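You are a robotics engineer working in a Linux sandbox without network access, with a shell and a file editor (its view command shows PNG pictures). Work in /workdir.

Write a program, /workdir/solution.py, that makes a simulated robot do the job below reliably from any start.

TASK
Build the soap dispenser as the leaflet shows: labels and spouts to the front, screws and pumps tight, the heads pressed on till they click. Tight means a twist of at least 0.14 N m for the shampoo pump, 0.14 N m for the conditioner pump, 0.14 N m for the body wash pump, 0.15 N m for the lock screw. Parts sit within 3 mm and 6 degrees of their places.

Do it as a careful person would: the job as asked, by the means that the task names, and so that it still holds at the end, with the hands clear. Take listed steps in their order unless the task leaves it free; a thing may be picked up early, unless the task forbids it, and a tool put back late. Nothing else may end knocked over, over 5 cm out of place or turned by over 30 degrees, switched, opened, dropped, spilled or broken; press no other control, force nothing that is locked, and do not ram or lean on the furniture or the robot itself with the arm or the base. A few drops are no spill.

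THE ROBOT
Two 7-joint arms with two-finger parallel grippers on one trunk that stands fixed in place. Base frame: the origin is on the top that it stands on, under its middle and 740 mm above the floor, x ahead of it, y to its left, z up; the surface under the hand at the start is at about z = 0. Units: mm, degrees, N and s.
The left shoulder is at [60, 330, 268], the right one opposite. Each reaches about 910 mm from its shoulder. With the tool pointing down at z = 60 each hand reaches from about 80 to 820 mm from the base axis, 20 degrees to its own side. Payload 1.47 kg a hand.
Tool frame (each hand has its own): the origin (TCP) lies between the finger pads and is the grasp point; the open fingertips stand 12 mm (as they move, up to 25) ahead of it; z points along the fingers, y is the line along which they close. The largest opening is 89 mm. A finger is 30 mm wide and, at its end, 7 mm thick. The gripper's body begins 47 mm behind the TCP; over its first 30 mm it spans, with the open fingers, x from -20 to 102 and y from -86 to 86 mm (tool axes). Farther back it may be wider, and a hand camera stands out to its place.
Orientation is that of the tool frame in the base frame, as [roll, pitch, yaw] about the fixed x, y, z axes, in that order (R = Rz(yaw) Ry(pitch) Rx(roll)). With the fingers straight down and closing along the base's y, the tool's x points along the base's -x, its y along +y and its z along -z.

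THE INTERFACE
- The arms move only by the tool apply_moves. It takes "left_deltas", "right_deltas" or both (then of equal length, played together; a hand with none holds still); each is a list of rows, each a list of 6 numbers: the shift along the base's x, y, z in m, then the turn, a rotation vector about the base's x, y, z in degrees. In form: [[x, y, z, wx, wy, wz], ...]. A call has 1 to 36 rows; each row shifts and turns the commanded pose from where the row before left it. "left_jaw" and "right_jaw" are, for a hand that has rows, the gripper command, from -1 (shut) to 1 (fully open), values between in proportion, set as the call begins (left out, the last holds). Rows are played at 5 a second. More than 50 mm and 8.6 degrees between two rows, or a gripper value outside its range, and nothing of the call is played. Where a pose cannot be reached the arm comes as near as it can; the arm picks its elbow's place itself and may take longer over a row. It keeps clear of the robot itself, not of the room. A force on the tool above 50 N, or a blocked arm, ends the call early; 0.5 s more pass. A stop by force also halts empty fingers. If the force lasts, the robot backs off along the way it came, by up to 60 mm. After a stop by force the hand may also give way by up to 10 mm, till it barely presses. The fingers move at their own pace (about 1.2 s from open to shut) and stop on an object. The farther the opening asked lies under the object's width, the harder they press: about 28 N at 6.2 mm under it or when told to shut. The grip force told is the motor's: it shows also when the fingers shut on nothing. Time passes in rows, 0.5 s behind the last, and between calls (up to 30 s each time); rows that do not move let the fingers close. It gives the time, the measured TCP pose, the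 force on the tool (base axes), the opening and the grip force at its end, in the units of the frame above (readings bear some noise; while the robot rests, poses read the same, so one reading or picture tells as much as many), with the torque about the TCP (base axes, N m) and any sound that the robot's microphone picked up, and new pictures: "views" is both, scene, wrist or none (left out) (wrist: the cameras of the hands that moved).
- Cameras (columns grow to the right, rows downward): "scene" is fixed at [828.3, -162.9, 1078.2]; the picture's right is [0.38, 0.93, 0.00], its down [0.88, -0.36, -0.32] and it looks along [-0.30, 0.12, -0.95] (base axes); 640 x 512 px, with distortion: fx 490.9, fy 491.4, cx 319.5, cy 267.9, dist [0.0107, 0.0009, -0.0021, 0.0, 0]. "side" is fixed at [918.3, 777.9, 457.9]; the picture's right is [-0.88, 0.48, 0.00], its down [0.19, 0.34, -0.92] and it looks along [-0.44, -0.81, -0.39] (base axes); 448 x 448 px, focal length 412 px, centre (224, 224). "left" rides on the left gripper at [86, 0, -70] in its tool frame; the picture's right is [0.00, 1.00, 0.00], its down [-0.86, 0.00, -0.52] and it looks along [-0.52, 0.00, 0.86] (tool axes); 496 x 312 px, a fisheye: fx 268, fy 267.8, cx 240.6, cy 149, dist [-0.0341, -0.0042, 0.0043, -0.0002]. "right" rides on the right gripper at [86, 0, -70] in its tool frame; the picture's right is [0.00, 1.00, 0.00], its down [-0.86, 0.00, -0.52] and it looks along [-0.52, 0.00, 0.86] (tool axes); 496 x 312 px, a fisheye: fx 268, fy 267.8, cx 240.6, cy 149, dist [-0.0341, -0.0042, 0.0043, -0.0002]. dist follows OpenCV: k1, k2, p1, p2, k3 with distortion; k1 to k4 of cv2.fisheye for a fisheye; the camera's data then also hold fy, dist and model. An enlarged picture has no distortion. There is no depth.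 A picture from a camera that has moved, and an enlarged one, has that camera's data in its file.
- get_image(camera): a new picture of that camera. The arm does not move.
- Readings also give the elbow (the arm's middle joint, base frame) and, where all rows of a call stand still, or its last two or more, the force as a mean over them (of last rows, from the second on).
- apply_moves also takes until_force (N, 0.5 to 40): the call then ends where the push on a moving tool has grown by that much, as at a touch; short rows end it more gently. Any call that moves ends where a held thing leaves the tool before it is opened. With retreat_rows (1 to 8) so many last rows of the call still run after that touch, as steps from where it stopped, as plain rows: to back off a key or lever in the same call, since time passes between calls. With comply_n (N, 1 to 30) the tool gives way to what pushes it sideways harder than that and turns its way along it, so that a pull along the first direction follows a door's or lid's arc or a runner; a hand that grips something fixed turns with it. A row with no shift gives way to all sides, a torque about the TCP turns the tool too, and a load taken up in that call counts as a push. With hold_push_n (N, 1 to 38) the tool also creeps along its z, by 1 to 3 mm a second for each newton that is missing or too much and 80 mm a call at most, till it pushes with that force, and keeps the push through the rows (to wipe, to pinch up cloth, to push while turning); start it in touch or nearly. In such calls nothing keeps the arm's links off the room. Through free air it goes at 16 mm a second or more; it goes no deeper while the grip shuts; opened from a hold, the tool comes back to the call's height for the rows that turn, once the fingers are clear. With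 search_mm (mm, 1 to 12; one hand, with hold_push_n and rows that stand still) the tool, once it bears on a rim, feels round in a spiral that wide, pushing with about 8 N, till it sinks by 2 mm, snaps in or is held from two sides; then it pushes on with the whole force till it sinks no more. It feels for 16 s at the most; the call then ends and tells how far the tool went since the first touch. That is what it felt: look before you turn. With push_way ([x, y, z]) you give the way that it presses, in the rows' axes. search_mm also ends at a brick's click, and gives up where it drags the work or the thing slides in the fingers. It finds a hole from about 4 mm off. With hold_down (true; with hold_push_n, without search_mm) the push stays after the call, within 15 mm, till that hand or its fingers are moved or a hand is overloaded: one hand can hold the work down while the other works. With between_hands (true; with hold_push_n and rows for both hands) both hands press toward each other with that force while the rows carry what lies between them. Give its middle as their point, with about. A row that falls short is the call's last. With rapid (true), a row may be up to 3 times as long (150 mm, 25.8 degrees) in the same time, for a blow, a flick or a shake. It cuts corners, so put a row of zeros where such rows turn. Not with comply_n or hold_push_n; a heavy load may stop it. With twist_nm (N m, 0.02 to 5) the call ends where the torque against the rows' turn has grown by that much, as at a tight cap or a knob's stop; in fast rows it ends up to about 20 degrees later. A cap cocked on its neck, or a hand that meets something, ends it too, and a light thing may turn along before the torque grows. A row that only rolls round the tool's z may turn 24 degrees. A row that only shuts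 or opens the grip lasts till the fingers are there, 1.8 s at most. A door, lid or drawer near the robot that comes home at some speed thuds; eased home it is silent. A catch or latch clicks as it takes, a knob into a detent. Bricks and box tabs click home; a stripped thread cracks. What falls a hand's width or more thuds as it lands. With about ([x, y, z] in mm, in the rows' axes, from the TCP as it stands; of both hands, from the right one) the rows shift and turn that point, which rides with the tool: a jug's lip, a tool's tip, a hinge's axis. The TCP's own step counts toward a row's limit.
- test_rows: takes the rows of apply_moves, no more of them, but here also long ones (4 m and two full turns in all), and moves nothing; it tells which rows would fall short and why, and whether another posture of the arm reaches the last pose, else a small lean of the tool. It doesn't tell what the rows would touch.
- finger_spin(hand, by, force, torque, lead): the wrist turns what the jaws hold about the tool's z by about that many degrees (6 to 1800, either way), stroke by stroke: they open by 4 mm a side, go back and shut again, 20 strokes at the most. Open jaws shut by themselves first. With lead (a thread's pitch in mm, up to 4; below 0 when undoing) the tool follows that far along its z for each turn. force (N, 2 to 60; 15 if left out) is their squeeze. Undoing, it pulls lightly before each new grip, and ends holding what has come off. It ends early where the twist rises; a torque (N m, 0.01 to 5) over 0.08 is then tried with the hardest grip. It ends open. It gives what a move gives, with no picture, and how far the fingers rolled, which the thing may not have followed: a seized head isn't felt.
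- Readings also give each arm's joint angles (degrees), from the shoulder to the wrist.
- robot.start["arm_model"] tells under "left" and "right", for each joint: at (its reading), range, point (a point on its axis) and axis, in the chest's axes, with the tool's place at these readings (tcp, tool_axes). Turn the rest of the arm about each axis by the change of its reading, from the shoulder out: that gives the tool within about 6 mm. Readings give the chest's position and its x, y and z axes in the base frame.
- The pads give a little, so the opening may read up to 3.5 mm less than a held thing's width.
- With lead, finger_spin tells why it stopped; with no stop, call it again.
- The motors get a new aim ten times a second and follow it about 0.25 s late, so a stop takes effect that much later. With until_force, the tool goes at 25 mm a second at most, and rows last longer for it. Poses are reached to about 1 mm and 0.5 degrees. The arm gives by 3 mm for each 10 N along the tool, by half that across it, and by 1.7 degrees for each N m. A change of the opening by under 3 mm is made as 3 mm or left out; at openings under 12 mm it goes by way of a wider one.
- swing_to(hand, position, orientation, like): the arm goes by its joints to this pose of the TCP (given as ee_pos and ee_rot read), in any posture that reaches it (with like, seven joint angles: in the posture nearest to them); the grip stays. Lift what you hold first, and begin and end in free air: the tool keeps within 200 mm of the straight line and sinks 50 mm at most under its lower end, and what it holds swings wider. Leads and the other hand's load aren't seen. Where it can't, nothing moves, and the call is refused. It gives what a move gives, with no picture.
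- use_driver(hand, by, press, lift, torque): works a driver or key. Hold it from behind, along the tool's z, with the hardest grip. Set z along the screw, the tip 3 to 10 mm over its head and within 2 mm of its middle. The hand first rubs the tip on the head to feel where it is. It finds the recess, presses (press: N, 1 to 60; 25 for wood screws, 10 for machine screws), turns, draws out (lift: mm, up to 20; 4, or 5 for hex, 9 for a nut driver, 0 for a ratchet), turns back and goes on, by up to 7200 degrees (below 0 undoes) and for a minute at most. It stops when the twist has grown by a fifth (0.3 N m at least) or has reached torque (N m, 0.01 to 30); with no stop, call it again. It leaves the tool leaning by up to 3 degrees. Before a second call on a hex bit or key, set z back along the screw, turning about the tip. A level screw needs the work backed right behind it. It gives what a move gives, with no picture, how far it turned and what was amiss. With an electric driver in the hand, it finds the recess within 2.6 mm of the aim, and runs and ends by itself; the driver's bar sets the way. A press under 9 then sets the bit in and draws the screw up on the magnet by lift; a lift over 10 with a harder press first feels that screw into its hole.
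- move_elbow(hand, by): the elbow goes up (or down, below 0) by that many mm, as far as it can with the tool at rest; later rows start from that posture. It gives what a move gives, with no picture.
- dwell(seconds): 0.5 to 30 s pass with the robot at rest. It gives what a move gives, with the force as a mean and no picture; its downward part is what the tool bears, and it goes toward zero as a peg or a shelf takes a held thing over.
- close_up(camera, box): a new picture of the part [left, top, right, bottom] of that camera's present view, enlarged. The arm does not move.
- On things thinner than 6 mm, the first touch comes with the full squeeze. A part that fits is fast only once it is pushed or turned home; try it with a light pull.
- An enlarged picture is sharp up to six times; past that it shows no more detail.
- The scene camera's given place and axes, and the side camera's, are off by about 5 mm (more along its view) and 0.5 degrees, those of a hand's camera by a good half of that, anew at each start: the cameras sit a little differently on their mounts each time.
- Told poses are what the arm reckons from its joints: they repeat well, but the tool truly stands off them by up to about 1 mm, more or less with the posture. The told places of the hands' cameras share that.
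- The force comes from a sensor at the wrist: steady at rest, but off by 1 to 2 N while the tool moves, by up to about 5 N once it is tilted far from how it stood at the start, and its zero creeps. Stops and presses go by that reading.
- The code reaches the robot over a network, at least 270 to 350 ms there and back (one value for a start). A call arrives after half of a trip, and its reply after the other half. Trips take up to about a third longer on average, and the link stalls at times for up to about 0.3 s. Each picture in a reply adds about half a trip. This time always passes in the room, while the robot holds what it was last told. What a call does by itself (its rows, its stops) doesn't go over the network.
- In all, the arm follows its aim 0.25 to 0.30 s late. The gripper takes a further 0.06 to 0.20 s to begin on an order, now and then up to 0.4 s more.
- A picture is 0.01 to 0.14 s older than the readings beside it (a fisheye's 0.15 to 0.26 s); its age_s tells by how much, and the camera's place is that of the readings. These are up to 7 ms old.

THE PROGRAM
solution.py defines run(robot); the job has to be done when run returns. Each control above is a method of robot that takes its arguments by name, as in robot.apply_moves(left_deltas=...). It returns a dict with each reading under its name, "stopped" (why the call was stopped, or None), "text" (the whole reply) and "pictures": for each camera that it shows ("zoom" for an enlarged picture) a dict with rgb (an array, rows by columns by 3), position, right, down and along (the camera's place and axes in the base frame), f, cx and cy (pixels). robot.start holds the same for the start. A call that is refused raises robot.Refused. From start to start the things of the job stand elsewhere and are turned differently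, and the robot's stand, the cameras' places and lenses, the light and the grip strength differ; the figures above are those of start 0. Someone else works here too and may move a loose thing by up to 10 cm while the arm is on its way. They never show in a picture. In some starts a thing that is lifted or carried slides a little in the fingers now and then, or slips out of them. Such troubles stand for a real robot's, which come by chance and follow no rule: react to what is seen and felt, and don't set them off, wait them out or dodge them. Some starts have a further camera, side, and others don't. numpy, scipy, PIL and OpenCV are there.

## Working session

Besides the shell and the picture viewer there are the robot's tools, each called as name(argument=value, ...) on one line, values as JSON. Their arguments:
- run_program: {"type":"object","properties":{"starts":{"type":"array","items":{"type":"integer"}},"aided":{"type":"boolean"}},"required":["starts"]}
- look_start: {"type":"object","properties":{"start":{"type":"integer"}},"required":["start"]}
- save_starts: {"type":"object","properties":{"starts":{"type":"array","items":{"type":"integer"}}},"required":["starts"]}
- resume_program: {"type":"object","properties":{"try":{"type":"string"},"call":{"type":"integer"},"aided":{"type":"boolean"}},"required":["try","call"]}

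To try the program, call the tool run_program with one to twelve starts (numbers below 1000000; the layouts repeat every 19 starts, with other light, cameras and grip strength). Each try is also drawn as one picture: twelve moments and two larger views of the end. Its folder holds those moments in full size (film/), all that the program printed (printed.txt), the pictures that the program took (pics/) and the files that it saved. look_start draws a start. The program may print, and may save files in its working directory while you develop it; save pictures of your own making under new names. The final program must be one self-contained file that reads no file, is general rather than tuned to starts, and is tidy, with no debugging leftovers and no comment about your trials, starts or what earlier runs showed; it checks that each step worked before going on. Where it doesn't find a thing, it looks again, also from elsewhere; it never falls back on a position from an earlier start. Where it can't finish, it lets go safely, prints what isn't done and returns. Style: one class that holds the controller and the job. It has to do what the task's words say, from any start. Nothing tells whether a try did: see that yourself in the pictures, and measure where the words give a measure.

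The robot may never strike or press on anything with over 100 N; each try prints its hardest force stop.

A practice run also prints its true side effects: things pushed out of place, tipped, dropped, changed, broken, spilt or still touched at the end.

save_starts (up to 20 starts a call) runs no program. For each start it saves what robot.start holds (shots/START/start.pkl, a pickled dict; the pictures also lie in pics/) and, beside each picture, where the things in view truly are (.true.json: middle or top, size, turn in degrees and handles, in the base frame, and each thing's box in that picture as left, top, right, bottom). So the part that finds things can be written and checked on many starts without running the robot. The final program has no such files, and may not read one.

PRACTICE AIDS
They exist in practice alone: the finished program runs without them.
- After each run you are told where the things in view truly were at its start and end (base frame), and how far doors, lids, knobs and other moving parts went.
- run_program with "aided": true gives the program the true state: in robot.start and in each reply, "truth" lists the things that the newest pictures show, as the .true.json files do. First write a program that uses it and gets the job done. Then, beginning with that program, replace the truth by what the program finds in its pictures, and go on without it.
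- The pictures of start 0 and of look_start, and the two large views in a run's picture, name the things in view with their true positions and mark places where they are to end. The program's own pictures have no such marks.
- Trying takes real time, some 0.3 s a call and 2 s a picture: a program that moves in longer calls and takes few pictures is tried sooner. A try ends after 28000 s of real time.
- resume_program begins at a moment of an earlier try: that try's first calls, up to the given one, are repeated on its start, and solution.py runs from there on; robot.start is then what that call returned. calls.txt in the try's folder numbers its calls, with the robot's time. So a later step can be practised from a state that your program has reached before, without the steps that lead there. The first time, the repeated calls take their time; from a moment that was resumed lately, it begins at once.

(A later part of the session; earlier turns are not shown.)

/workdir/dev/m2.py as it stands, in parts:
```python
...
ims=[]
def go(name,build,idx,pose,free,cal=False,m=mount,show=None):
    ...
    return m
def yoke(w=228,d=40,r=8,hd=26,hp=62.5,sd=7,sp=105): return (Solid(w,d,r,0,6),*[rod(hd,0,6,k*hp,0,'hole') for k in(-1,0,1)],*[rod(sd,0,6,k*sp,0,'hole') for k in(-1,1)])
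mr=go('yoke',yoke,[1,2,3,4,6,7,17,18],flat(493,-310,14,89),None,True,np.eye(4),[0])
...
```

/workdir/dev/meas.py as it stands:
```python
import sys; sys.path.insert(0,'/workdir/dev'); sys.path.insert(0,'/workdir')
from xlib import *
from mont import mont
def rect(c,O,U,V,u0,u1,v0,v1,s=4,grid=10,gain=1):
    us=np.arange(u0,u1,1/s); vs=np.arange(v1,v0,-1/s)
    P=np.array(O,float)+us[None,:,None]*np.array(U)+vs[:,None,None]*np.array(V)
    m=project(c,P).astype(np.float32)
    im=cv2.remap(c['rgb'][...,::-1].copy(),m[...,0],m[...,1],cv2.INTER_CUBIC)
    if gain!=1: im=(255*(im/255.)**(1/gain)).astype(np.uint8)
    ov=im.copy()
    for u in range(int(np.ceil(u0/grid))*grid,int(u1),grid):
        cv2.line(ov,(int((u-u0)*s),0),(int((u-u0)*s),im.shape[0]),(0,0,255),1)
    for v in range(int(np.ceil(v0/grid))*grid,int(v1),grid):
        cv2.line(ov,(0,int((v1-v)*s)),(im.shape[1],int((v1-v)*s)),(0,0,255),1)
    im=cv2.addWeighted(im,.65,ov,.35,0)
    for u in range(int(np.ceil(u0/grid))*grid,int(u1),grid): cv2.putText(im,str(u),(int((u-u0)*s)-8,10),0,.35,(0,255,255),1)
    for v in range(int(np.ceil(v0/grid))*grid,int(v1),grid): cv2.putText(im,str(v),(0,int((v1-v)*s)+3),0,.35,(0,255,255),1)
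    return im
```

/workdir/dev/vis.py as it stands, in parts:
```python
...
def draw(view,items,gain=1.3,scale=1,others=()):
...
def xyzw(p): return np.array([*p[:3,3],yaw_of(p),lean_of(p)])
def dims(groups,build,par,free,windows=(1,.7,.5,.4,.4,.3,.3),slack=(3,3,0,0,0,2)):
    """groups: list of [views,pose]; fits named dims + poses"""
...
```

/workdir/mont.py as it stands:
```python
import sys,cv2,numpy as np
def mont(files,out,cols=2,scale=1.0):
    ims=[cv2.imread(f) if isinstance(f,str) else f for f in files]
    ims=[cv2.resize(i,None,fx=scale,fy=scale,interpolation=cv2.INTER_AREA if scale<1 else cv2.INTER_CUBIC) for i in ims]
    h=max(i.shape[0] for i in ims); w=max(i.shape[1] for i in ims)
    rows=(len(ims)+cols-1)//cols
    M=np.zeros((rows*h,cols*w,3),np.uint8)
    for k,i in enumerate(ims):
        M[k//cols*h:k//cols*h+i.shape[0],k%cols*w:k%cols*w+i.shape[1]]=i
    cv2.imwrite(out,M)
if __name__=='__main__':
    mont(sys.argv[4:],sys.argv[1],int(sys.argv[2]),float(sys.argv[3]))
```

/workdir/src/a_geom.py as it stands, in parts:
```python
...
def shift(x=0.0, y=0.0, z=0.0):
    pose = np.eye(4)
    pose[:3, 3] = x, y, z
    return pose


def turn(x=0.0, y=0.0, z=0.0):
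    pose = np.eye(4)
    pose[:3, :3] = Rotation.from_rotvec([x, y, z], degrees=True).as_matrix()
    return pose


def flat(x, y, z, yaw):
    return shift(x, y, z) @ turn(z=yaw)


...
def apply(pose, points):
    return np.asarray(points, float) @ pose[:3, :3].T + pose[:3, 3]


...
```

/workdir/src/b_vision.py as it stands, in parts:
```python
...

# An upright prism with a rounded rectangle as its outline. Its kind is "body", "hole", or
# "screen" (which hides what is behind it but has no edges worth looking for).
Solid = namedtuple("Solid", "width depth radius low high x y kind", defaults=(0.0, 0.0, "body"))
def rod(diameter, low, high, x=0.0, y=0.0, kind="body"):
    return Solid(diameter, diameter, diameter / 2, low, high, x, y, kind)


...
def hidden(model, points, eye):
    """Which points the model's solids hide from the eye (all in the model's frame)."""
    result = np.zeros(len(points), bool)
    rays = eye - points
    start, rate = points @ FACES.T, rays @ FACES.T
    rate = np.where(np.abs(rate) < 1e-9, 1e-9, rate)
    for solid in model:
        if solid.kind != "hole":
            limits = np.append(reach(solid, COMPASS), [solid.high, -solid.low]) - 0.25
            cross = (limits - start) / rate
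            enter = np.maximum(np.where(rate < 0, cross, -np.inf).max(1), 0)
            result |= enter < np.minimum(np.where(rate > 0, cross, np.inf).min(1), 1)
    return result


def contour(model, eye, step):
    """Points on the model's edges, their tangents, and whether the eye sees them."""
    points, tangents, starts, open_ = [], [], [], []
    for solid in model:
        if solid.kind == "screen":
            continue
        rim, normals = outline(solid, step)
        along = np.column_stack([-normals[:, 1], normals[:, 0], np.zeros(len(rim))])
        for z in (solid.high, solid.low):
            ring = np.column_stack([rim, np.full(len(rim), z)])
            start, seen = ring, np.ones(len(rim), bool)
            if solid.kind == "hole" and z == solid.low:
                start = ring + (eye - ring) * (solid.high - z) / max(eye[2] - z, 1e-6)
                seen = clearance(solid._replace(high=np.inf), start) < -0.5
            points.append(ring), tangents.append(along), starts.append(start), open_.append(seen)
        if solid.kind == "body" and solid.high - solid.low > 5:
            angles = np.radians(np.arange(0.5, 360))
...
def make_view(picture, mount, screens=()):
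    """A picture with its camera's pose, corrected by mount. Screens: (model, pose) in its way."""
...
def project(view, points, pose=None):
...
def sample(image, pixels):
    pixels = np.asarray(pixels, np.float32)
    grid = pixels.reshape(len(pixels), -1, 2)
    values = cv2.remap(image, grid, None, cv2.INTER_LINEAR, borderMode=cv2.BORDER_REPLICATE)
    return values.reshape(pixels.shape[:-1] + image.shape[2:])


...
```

View /workdir/pics/a.jpg

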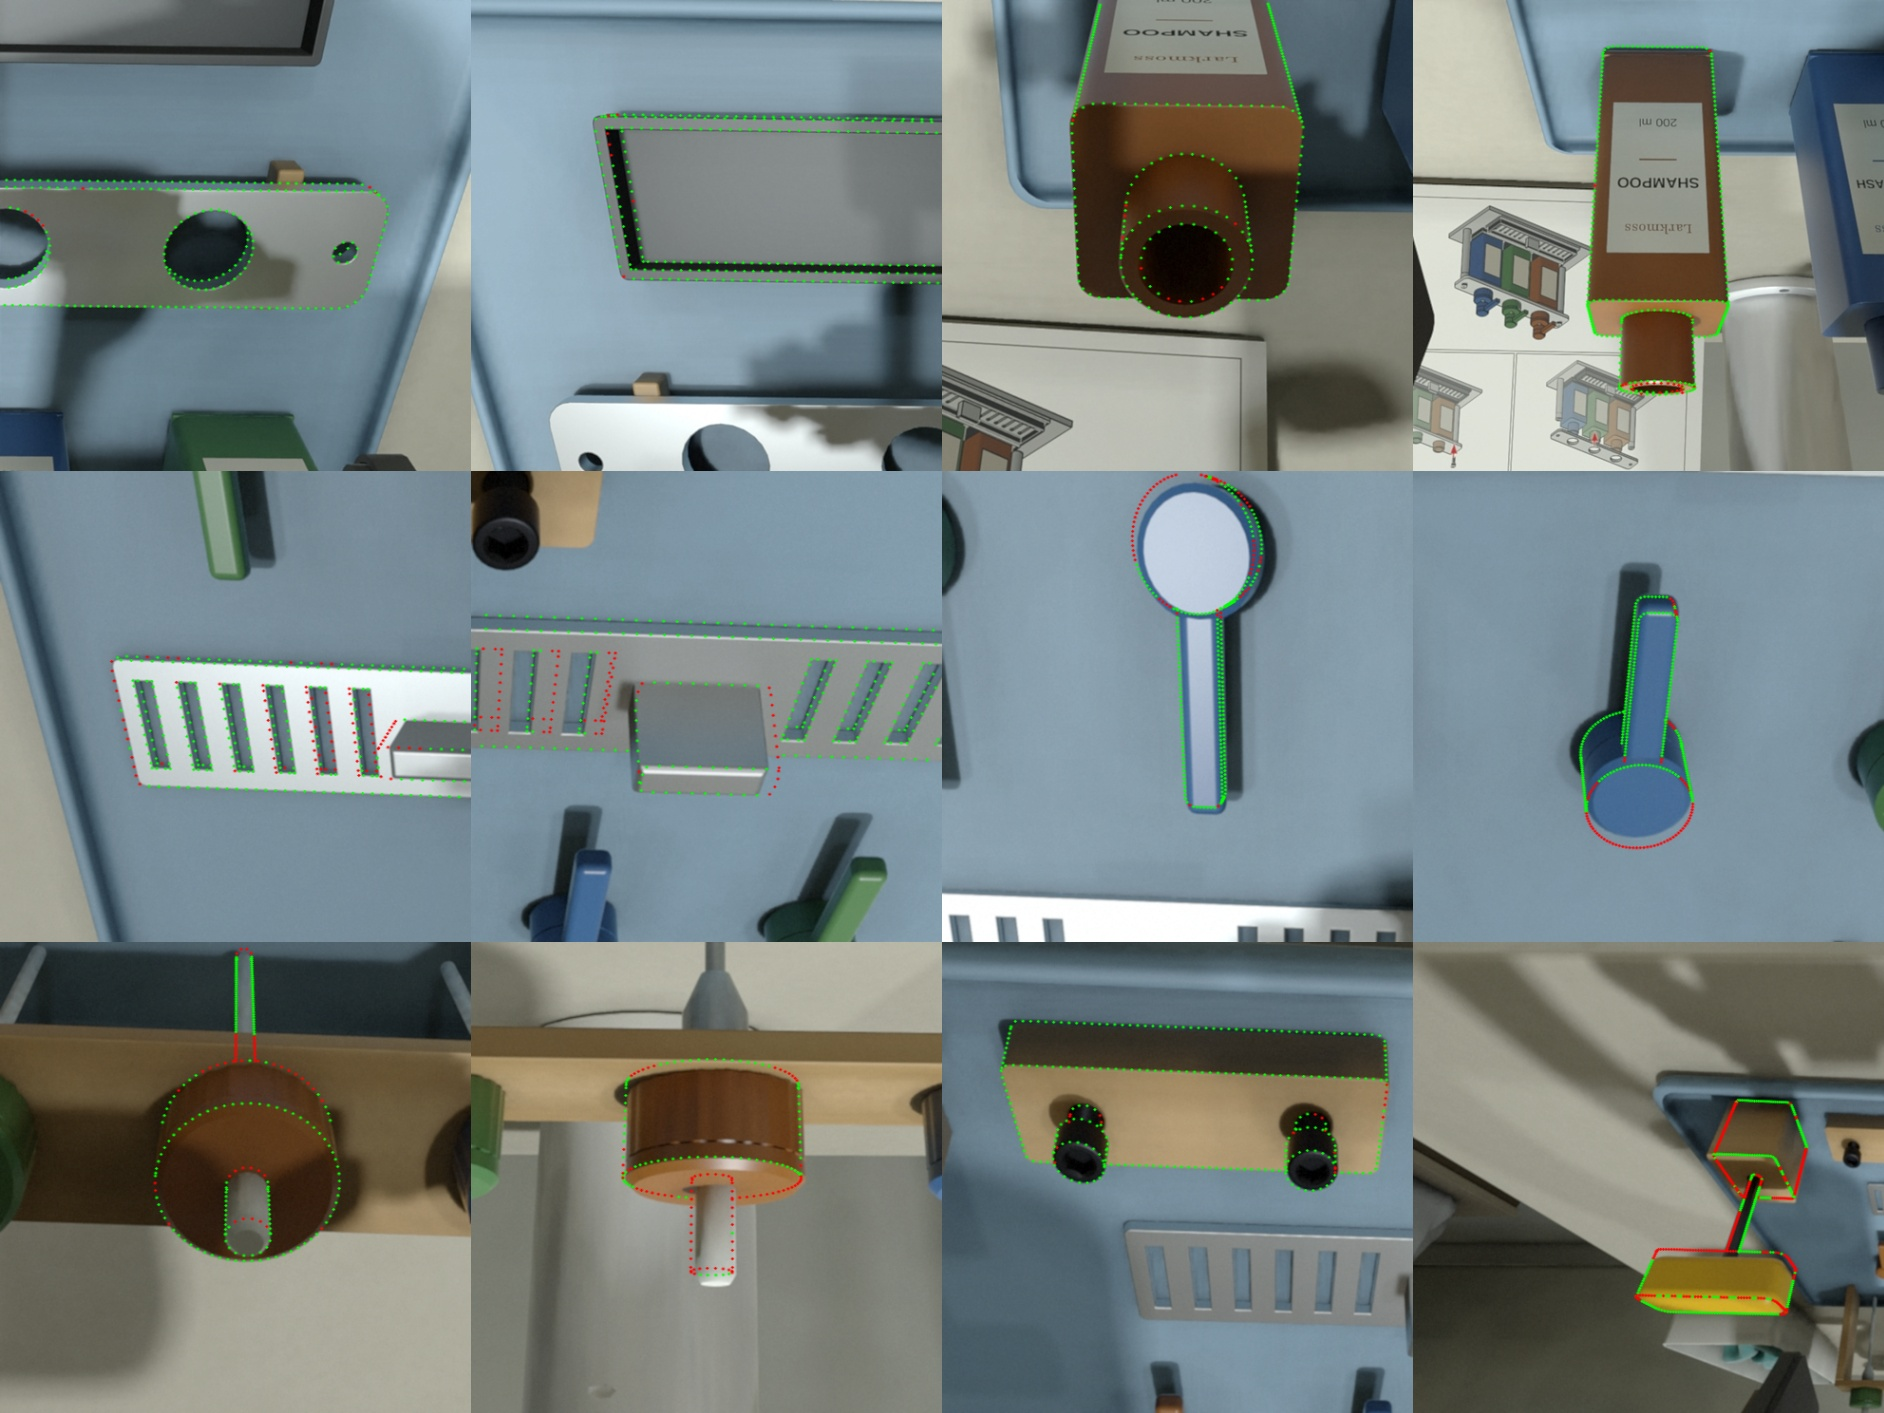

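```bash
cd /workdir; python3 - <<'E'
import re
s=open('src/b_vision.py').read()
s=s.replace('''Its kind is "body", "hole", or
# "screen" (which hides what is behind it but has no edges worth looking for).''','''Its kind is "body", "hole", "mark"
# (an outline drawn on a top) or "screen" (it hides things, but has no edges worth looking for).''')
s=s.replace('''        if solid.kind != "hole":
            limits''','''        if solid.kind in ("body", "screen"):
            limits''')
s=s.replace("for z in (solid.high, solid.low):","for z in (solid.high,) if solid.kind == \"mark\" else (solid.high, solid.low):")
open('src/b_vision.py','w').write(s)
s=open('dev/m2.py').read()
s=s[:s.index('def yoke')]+'''
def grid(w=162,d=32,t=3,sw=4.6,sd=22,s0=22,sp=10.5,tw=24,td=8,th=23): return (Solid(w,d,1.5,0,t),Solid(tw,td,1.5,t,th),*[Solid(sw,sd,.1,0,t,s*(s0+k*sp),0,'hole') for s in(-1,1) for k in range(6)])
go('grid',grid,[20,21,26,27,38,39],flat(551,257,4,88),None,show=[0,4])
def head(d=22,h=17,md=19,sw=8,s0=10.5,s1=16.5,L=46,mw=5,mz=17.5): return (rod(d,0,h),rod(md,18,18,0,0,'mark'),Solid(sw,L-8,1.5,s0,s1,0,-(L+8)/2))
go('head',head,[22,28,38],flat(485,274,4,88)@shift(0,17.5),None,show=[0,1])
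def key(w=56,d=18,r=4,h0=93,h=111,bw=30,bh=40,sd=5.5): return (Solid(w,d,r,h0,h),Solid(bw,bw,2,0,bh),rod(sd,bh,h0))
go('key',key,[30],flat(610,385,4,88),None,show=[0])
def tray(w=280,d=270,r=10,h=10,iw=272,id=262,ir=6): return (Solid(w,d,r,0,h),Solid(iw,id,ir,4,h,0,0,'hole'))
from meas import rect
V=[make_view(p,mount) for p in P]
def fix(v): 
    c=dict(v); c.update(position=v['pose'][:3,3],right=v['pose'][:3,0],down=v['pose'][:3,1],along=v['pose'][:3,2]); return c
R=flat(0,0,0,88.2)[:3,:3]
import xlib
for i,z in[(29,10),(23,10),(39,10)]: ims.append(rect(fix(V[i]),[607.44,316,z],R[:,0],R[:,1],-30,30,-40,20,8.2,grid=5))
c=fix(V[36]); ims.append(rect(c,[394,303,0],R[:,0],[0,0,1],-100,100,-20,160,2.48))
c=fix(V[35]); ims.append(rect(c,[394,303,0],R[:,0],[0,0,1],-35,35,85,155,7,grid=5))
c=fix(V[33]); ims.append(rect(c,[394,303,116],R[:,0],R[:,1],-100,100,-100,100,2.48))
c=fix(V[30]); ims.append(rect(c,[607.44,316,44],R[:,0],R[:,1],20,130,-55,55,4.5))
mont(ims,'pics/a.jpg',4,.95)
'''
open('dev/m3.py','w').write("import sys; sys.path.insert(0,'dev')\n"+s)
E
python3 dev/m3.py | awk 'NR%3!=1'
```

```text
{'w': 163.38, 'd': 32.4, 't': 3.38, 'sw': 4.4, 'sd': 22.39, 's0': 22.05, 'sp': 10.6, 'tw': 24.24, 'td': 7.87, 'th': 23.12} rms px 0.52
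grid [551.09 256.98   4.    88.33   0.  ] [-2.39 -0.15 -3.66] [0.87, 0.57, 0.92, 0.92, 0.9, 0.88]
{'d': 22.26, 'h': 17.05, 'md': 19.29, 'sw': 7.66, 's0': 12.39, 's1': 16.99, 'L': 46.11, 'mw': 5.0, 'mz': 17.5} rms px 0.48
head [466.79 274.84   4.    88.12   0.  ] [-2.39 -0.15 -3.66] [0.9, 0.75, 0.78]
{'w': 56.06, 'd': 18.6, 'r': 2.1, 'h0': 93.04, 'h': 111.0, 'bw': 30.65, 'bh': 39.32, 'sd': 6.86} rms px 0.36
key [608.53 386.08   4.    88.44   0.  ] [-2.39 -0.15 -3.66] [0.54]
```

View /workdir/pics/a.jpg

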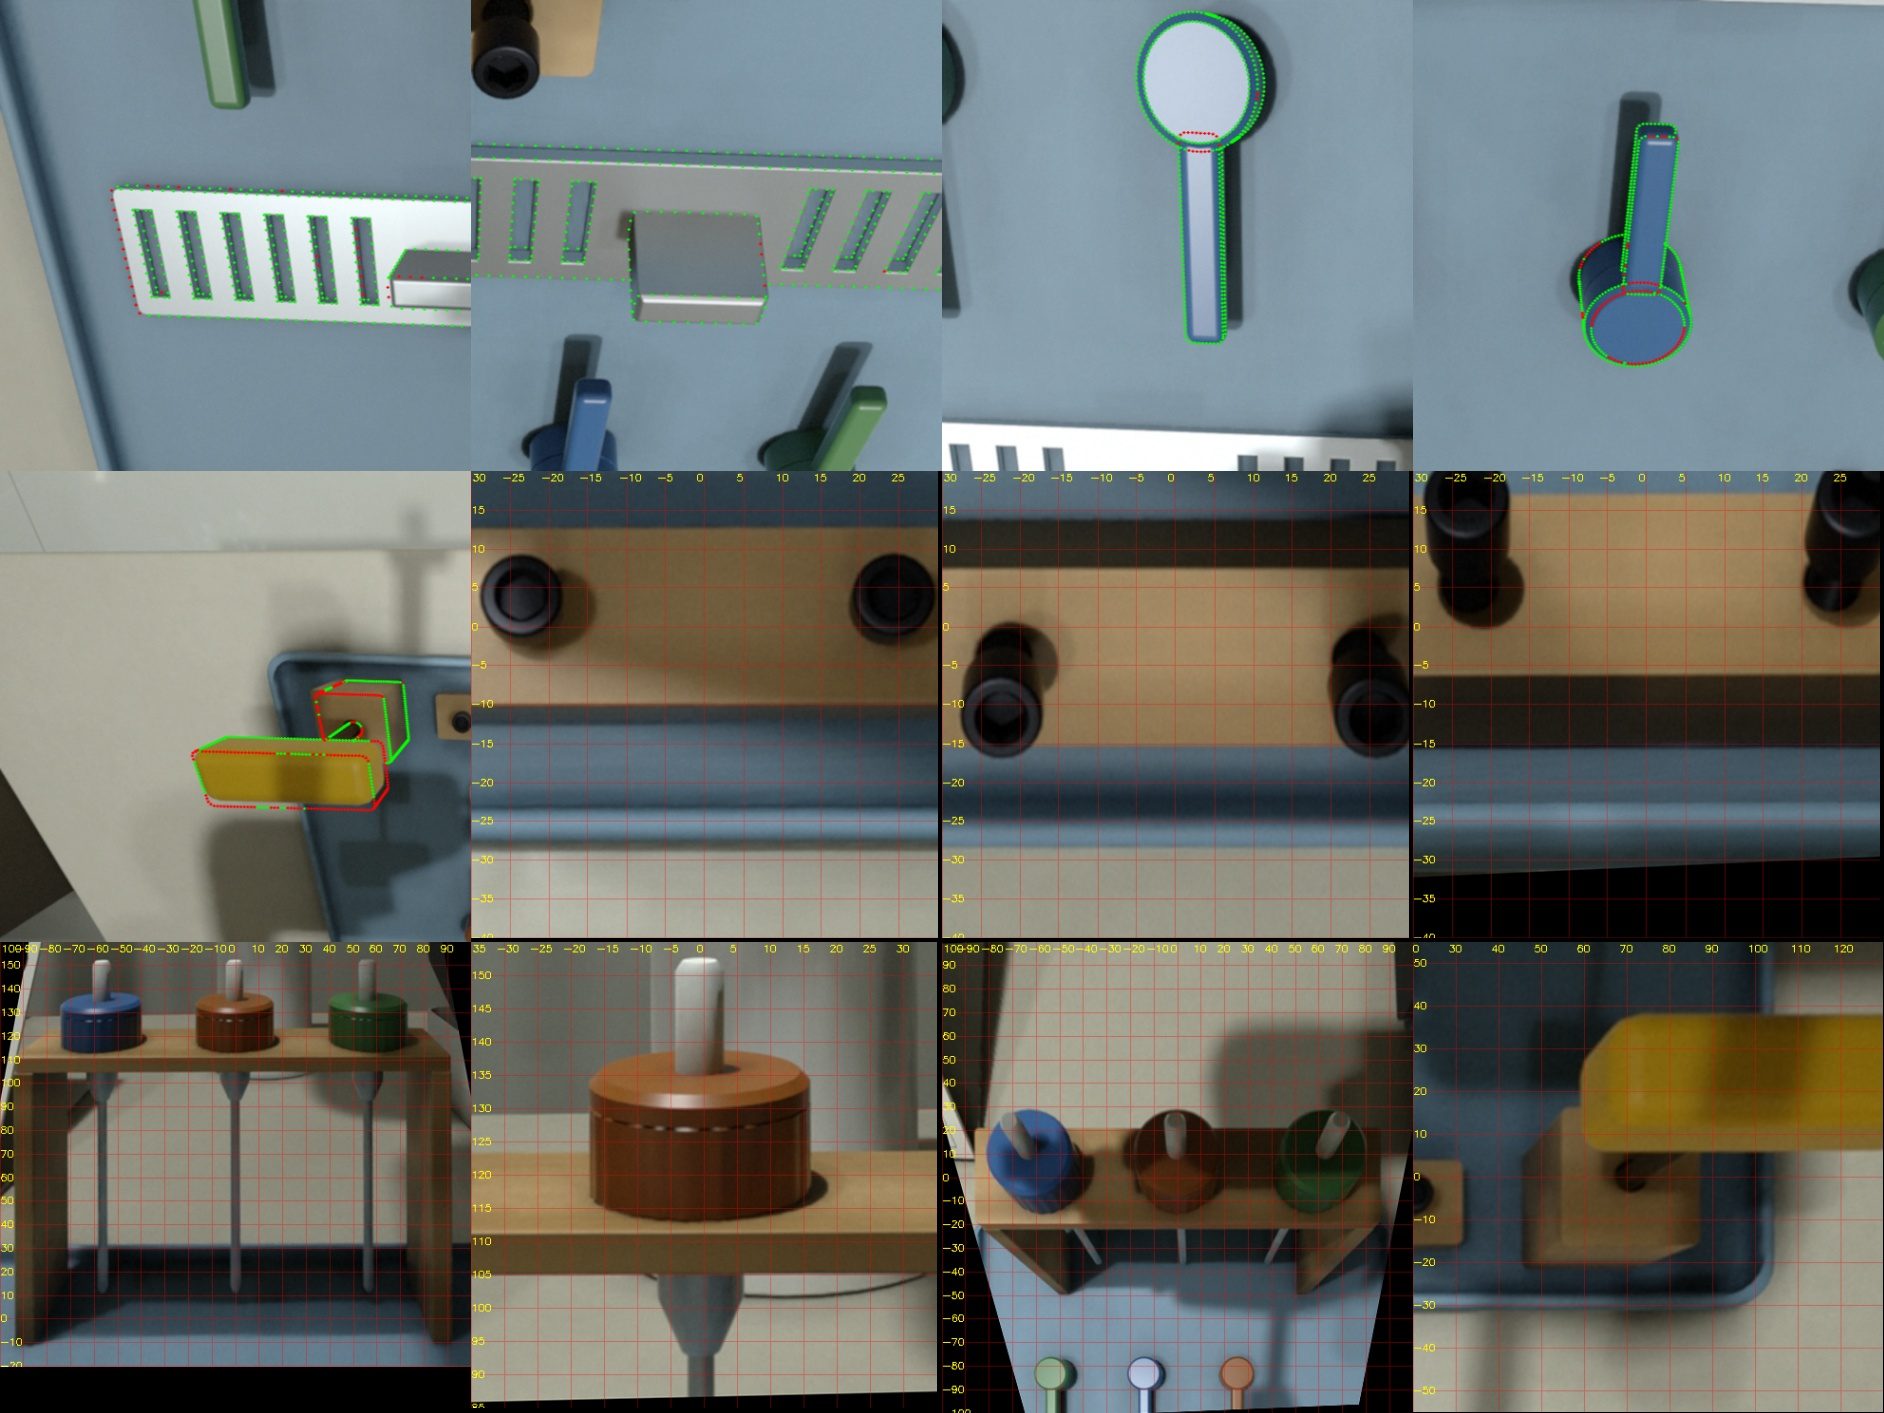

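```bash
cd /workdir
cat > dev/reach.py <<'E'
exec(open('/workdir/dev/vis.py').read())
import json
from scipy.optimize import least_squares
d=pickle.load(open('shots/0/start.pkl','rb')); M=d['arm_model']['left']
def fk(q):
    T=np.eye(4)
    for a,p,ax,x in zip(M['at'],M['point'],M['axis'],q):
        ax=np.array(ax)/np.linalg.norm(ax); T=T@shift(*p)@turn(*(ax*(x-a)))@shift(*-np.array(p))
    E=np.eye(4); E[:3,:3]=np.array(M['tool_axes']).T; E[:3,3]=M['tcp']
    return shift(0,0,268)@T@E
print(np.linalg.norm(np.array(M['point'][3])-M['point'][0]),np.linalg.norm(np.array(M['point'][3])-M['point'][4]),M['point'][4],M['tcp'])
print(xyzw(fk([40.8, 42.2, -24.2, 95.8, 22.3, 46.4, 6.7])),xyzw(fk([1.3, 64.7, 6.4, 28.3, -3.2, 120.2, 5.2])))
L=max(np.linalg.norm((fk([0,0,0,j,0,0,0])@shift(*apply(inv(fk(M['at'])),np.array(M['point'][4])+[0,0,268])))[:3,3]-[60,330,268]) for j in range(0,60)); print('L',L, apply(inv(fk(M['at'])),np.array(M['point'][4])+[0,0,268]))
for z in(30,140,170,240,275): print(z,[round(math.sqrt(L*L-(z+247*math.cos(t)-76*math.sin(t)-268)**2)+76*math.cos(t)+247*math.sin(t)) for t in np.radians([0,10,20,30,45])])
for s in range(19):
    t=[t for t in json.load(open(f'shots/{s}/pics/000_scene.true.json'))['things'] if 'stand' in t['name']][0]
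    S=flat(*t['centre'],t['yaw']); pts=apply(S,[[x,20,0] for x in(-104.5,-62,0,62,104.5)])[:,:2]
    print(s,np.linalg.norm(pts-[60,330],axis=1).round(),np.linalg.norm(pts-[60,-330],axis=1).round())
E
python3 dev/reach.py
```

```text
297.75597391152377 351.20429951810104 [377.0, 205.9, 265.9] [435.2, 157.9, 19.0]
[620.24 120.52  24.55  -0.01 179.62] [621.03 293.11 158.06   0.31 146.86]
L 702.2610152224138 [  58.6    48.36 -246.74]
30 [778, 820, 857, 889, 921]
140 [768, 813, 854, 890, 931]
170 [762, 807, 850, 887, 930]
240 [743, 790, 835, 876, 924]
275 [731, 779, 825, 867, 919]
0 [611. 577. 528. 482. 453.] [497. 510. 535. 566. 590.]
1 [623. 585. 530. 478. 443.] [506. 512. 528. 549. 568.]
2 [479. 496. 525. 560. 586.] [446. 485. 544. 604. 645.]
3 [382. 410. 455. 503. 538.] [493. 523. 570. 620. 655.]
4 [441. 458. 487. 522. 549.] [445. 483. 540. 599. 639.]
5 [487. 513. 555. 601. 633.] [599. 574. 541. 514. 499.]
6 [659. 622. 569. 519. 486.] [542. 547. 560. 579. 596.]
7 [644. 622. 594. 571. 559.] [632. 590. 528. 466. 424.]
8 [610. 567. 505. 443. 401.] [586. 571. 553. 542. 539.]
9 [689. 646. 585. 523. 481.] [656. 632. 600. 574. 559.]
10 [588. 616. 659. 705. 738.] [615. 596. 574. 559. 551.]
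11 [427. 469. 530. 592. 634.] [612. 629. 658. 692. 717.]
12 [465. 507. 569. 631. 674.] [568. 577. 595. 619. 638.]
13 [465. 507. 568. 629. 671.] [622. 627. 640. 659. 674.]
14 [476. 481. 495. 516. 534.] [371. 412. 472. 533. 575.]
15 [743. 701. 640. 579. 537.] [559. 533. 499. 471. 456.]
16 [554. 558. 571. 590. 606.] [707. 672. 622. 574. 543.]
17 [557. 556. 560. 570. 581.] [729. 691. 637. 584. 549.]
18 [634. 640. 655. 674. 691.] [433. 475. 536. 598. 640.]
```

```bash
cd /workdir
cat > src/c_parts.py <<'E'

# ---------------------------------------------------------------- the parts

# Models stand on z = 0 with their front toward -y. A search looks for their outline at level.
# Period: the turn after which a part looks the same.
Part = namedtuple("Part", "model level period colour")

TRAY_FLOOR = 4.0
PLATE, POST_TOP = 9.0, 115.0
POCKET_Y, POCKET_PITCH, POST_X, PAN_Y = 20.0, 62.3, 104.5, -34.2
COLOURS = ("orange", "green", "blue")  # from left to right, as on the leaflet

STAND = (Solid(229.6, 120, 1, 0, PLATE),
         Solid(180.8, 54.1, 1.5, PLATE, 19.3, 0, POCKET_Y),
         *(Solid(47.7, 47.7, 0.1, PLATE, 19.3, k * POCKET_PITCH, POCKET_Y, "hole") for k in (-1, 0, 1)),
         Solid(178, 47.5, 1.5, PLATE, 13.2, 0, PAN_Y), Solid(172.4, 42, 0.1, PLATE, 13.2, 0, PAN_Y, "hole"),
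         *(rod(14, PLATE, POST_TOP, k * POST_X, POCKET_Y) for k in (-1, 1)),
         *(rod(6.1, POST_TOP, POST_TOP, k * POST_X, POCKET_Y, "mark") for k in (-1, 1)))
PAN = (Solid(170, 40, 2, 0, 14), Solid(164.5, 34.5, 0.1, 3, 14, 0, 0, "hole"))
GRID = (Solid(162, 32, 1.5, 0, 3), Solid(24, 8, 1.5, 3, 23),
        *(Solid(4.4, 22.2, 0.1, 3, 3, side * (22 + 10.52 * k), 0, "mark") for side in (-1, 1) for k in range(6)))
FLASK = (Solid(46, 46, 5.3, 0, 104.6), rod(24.7, 104.6, 126), rod(17.2, 126, 126, kind="mark"))
YOKE = (Solid(228, 40, 8.2, 0, 6), *(rod(27, 0, 6, k * POCKET_PITCH, 0, "hole") for k in (-1, 0, 1)),
        *(rod(7.3, 0, 6, k * POST_X, 0, "hole") for k in (-1, 1)))
SCREW = (rod(5.9, 0, 18), rod(9.9, 18, 24), rod(5.8, 24, 24, kind="mark"))
PUMP = (rod(4.1, 0, 82), rod(13, 92, 105), rod(33, 105, 122.2), rod(30.4, 123.5, 123.5, kind="mark"),
        rod(7.3, 123.5, 138.6))
HEAD = (rod(22, 0, 17), rod(19.2, 18, 18, kind="mark"), Solid(7.7, 36, 1.5, 12, 17, 0, -28))
KEY = (rod(5.4, 0, 92), Solid(55.6, 17.4, 4, 94, 110.3))
BLOCK = (Solid(72, 22, 2, 0, 12), *(rod(6.6, 12, 12, k * 22, 0, "mark") for k in (-1, 1)),
         Solid(30, 30, 2, 0, 40, 70, 0))

PARTS = {"stand": Part(STAND, 14, 360, None), "pan": Part(PAN, 14, 180, None),
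         "grid": Part(GRID, 3, 180, None), "yoke": Part(YOKE, 6, 180, None),
         "key": Part(KEY, 110, 180, "yellow"), "block": Part(BLOCK, 12, 360, "wood"),
         **{f"{colour} flask": Part(FLASK, 104, 90, colour) for colour in COLOURS},
         **{f"{colour} pump": Part(PUMP, 122, 0, colour) for colour in COLOURS},
         **{f"{colour} head": Part(HEAD, 17, 360, colour) for colour in COLOURS}}

E
cat > dev/col.py <<'E'
exec(open('/workdir/dev/vis.py').read())
def chroma(rgb):
    l=np.log(np.asarray(rgb,float)+6); return np.stack([l[...,0]-l[...,1],l[...,2]-l[...,1]],-1)
import json
out={}
for s in range(19):
    d=pickle.load(open(f'shots/{s}/start.pkl','rb')); v=make_view(d['pictures']['scene'],np.eye(4))
    T={t['name']:t for t in json.load(open(f'shots/{s}/pics/000_scene.true.json'))['things']}
    c=lambda P:np.median(chroma(sample(v['image'],project(v,np.array(P,float)))),0)
    S=flat(*T['dispenser stand']['centre'],T['dispenser stand']['yaw'])
    tab=c(apply(S,[[x,y,-58] for x in range(-100,101,20) for y in(-80,80)]))
    out.setdefault('table',[]).append(tab)
for f in sorted(glob.glob('runs/005*/pics.pkl')):
    P,T=pickle.load(open(f,'rb')); V=[make_view(p,np.eye(4)) for p in P[1:4]]
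    S=flat(*T['dispenser stand']['centre'],T['dispenser stand']['yaw']); S[2,3]=0
    S,a=fit([V[1]],STAND,S,(20,20,0,0,0,2),step=2); off=S[:3,3]-T['dispenser stand']['centre']; off[2]=0
    c=lambda v,P:np.median(chroma(sample(v['image'],project(v,np.array(P,float)))),0)
    tab=c(V[1],apply(S,[[x,y,0] for x in range(-100,101,20) for y in(-80,80)])); print(f,off,round(a,2),tab)
    for n,col in(('shampoo','orange'),('conditioner','green'),('body wash','blue')):
        for k,v,z,r in(('flask',V[0],108,18),('pump',V[2],134,11),('pump head',V[2],22,5)):
            t=T[n+' '+k]; p=np.array(t['centre'])+off; p[2]=z
            if k=='pump head': p=apply(flat(*p,t['yaw']),[0,17.5,0])
            out.setdefault(col+k,[]).append(c(v,[p+[r*np.cos(a),r*np.sin(a),0] for a in np.arange(0,6.2,.3)])-tab)
    t=T['shampoo pump']; B=flat(*(np.array(t['centre'])+off),t['yaw'])@shift(0,-105,-81)
    for n,q in(('wood',[20,-108,16]),('yellow',[90,-108,116]),('tray',[90,-40,4]),('rack',[28,105,116])): out.setdefault(n,[]).append(c(V[2],[apply(B,q)+[a,b,0] for a in(-3,0,3) for b in(-3,0,3)])-tab)
for k,v in out.items(): print(k,np.median(v,0),np.min(v,0),np.max(v,0))
E
python3 dev/col.py
```

```text
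runs/005_start10/pics.pkl [4.65 9.   0.  ] 0.58 [ 0.06 -0.11]
runs/005_start11/pics.pkl [ 9.75 -3.03  0.  ] 0.74 [-0.01 -0.08]
runs/005_start14/pics.pkl [ 4.19 13.47  0.  ] 0.86 [ 0.07 -0.22]
runs/005_start15/pics.pkl [6.53 6.8  0.  ] 0.83 [ 0.15 -0.23]
runs/005_start17/pics.pkl [14.05 -1.36  0.  ] 0.87 [ 0.1  -0.15]
runs/005_start2/pics.pkl [12.96 -5.1   0.  ] 0.83 [ 0.07 -0.16]
runs/005_start3/pics.pkl [ 4.13 10.94  0.  ] 0.8 [-0.05 -0.06]
runs/005_start6/pics.pkl [-3.83  3.67  0.  ] 0.88 [ 0.03 -0.12]
table [ 0.05 -0.12] [-0.05 -0.22] [ 0.15 -0.05]
orangeflask [ 0.38 -0.43] [ 0.21 -0.5 ] [ 0.41 -0.07]
orangepump [ 0.4  -0.53] [ 0.39 -0.62] [ 0.42 -0.44]
orangepump head [ 0.39 -0.48] [ 0.37 -0.59] [ 0.41 -0.37]
greenflask [-0.44 -0.38] [-0.46 -0.43] [-0.35 -0.28]
greenpump [-0.42 -0.37] [-0.43 -0.4 ] [-0.41 -0.34]
greenpump head [-0.33 -0.25] [-0.39 -0.32] [-0.29 -0.2 ]
blueflask [-0.43  0.47] [-0.48  0.37] [-0.24  0.49]
bluepump [-0.4   0.45] [-0.44  0.43] [-0.36  0.48]
bluepump head [-0.35  0.43] [-0.42  0.4 ] [-0.28  0.47]
wood [ 0.16 -0.2 ] [ 0.15 -0.24] [ 0.17 -0.18]
yellow [ 0.22 -1.07] [ 0.17 -1.39] [ 0.23 -0.93]
tray [-0.19  0.2 ] [-0.2   0.19] [-0.19  0.22]
rack [ 0.16 -0.22] [ 0.15 -0.23] [ 0.16 -0.2 ]
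```

```bash
cd /workdir; ls; cat src/a_geom.py
```

```text
dev
mont.py
pics
pv.py
runs
shots
solution.py
src
start0
tab.py
"""Builds the soap dispenser of the leaflet with two arms.

Every part is a small solid model whose edges are fitted to pictures. The scene camera tells
roughly where things are; the hand cameras, calibrated on the stand, measure each part before it
is gripped, again in the fingers, and the place where it goes. Lengths are mm, angles degrees.
"""
import math
from collections import namedtuple
from functools import lru_cache

import cv2
import numpy as np
from scipy.spatial.transform import Rotation


# ---------------------------------------------------------------- poses (4 x 4 matrices)

def shift(x=0.0, y=0.0, z=0.0):
    pose = np.eye(4)
    pose[:3, 3] = x, y, z
    return pose


def turn(x=0.0, y=0.0, z=0.0):
    pose = np.eye(4)
    pose[:3, :3] = Rotation.from_rotvec([x, y, z], degrees=True).as_matrix()
    return pose


def flat(x, y, z, yaw):
    return shift(x, y, z) @ turn(z=yaw)


def nudge(step):
    """The pose for six numbers: a shift and a rotation vector."""
    return shift(*step[:3]) @ turn(*step[3:])


def inv(pose):
    return np.linalg.inv(pose)


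def apply(pose, points):
    return np.asarray(points, float) @ pose[:3, :3].T + pose[:3, 3]


def heading(vector):
    return math.degrees(math.atan2(vector[1], vector[0]))


def yaw_of(pose):
    return heading(pose[:, 0])


def lean_of(pose):
    return math.degrees(math.acos(np.clip(pose[2, 2], -1, 1)))


def wrap(angle, period=360.0):
    return (angle + period / 2) % period - period / 2


def apart(a, b):
    """The distance of two poses, seen from above."""
    return float(np.linalg.norm(a[:2, 3] - b[:2, 3]))


def downward(yaw, pitch=0.0):
    """The tool pointing down with its camera toward yaw; pitch swings the fingers that way."""
    return turn(z=yaw) @ turn(x=180) @ turn(y=pitch)
```

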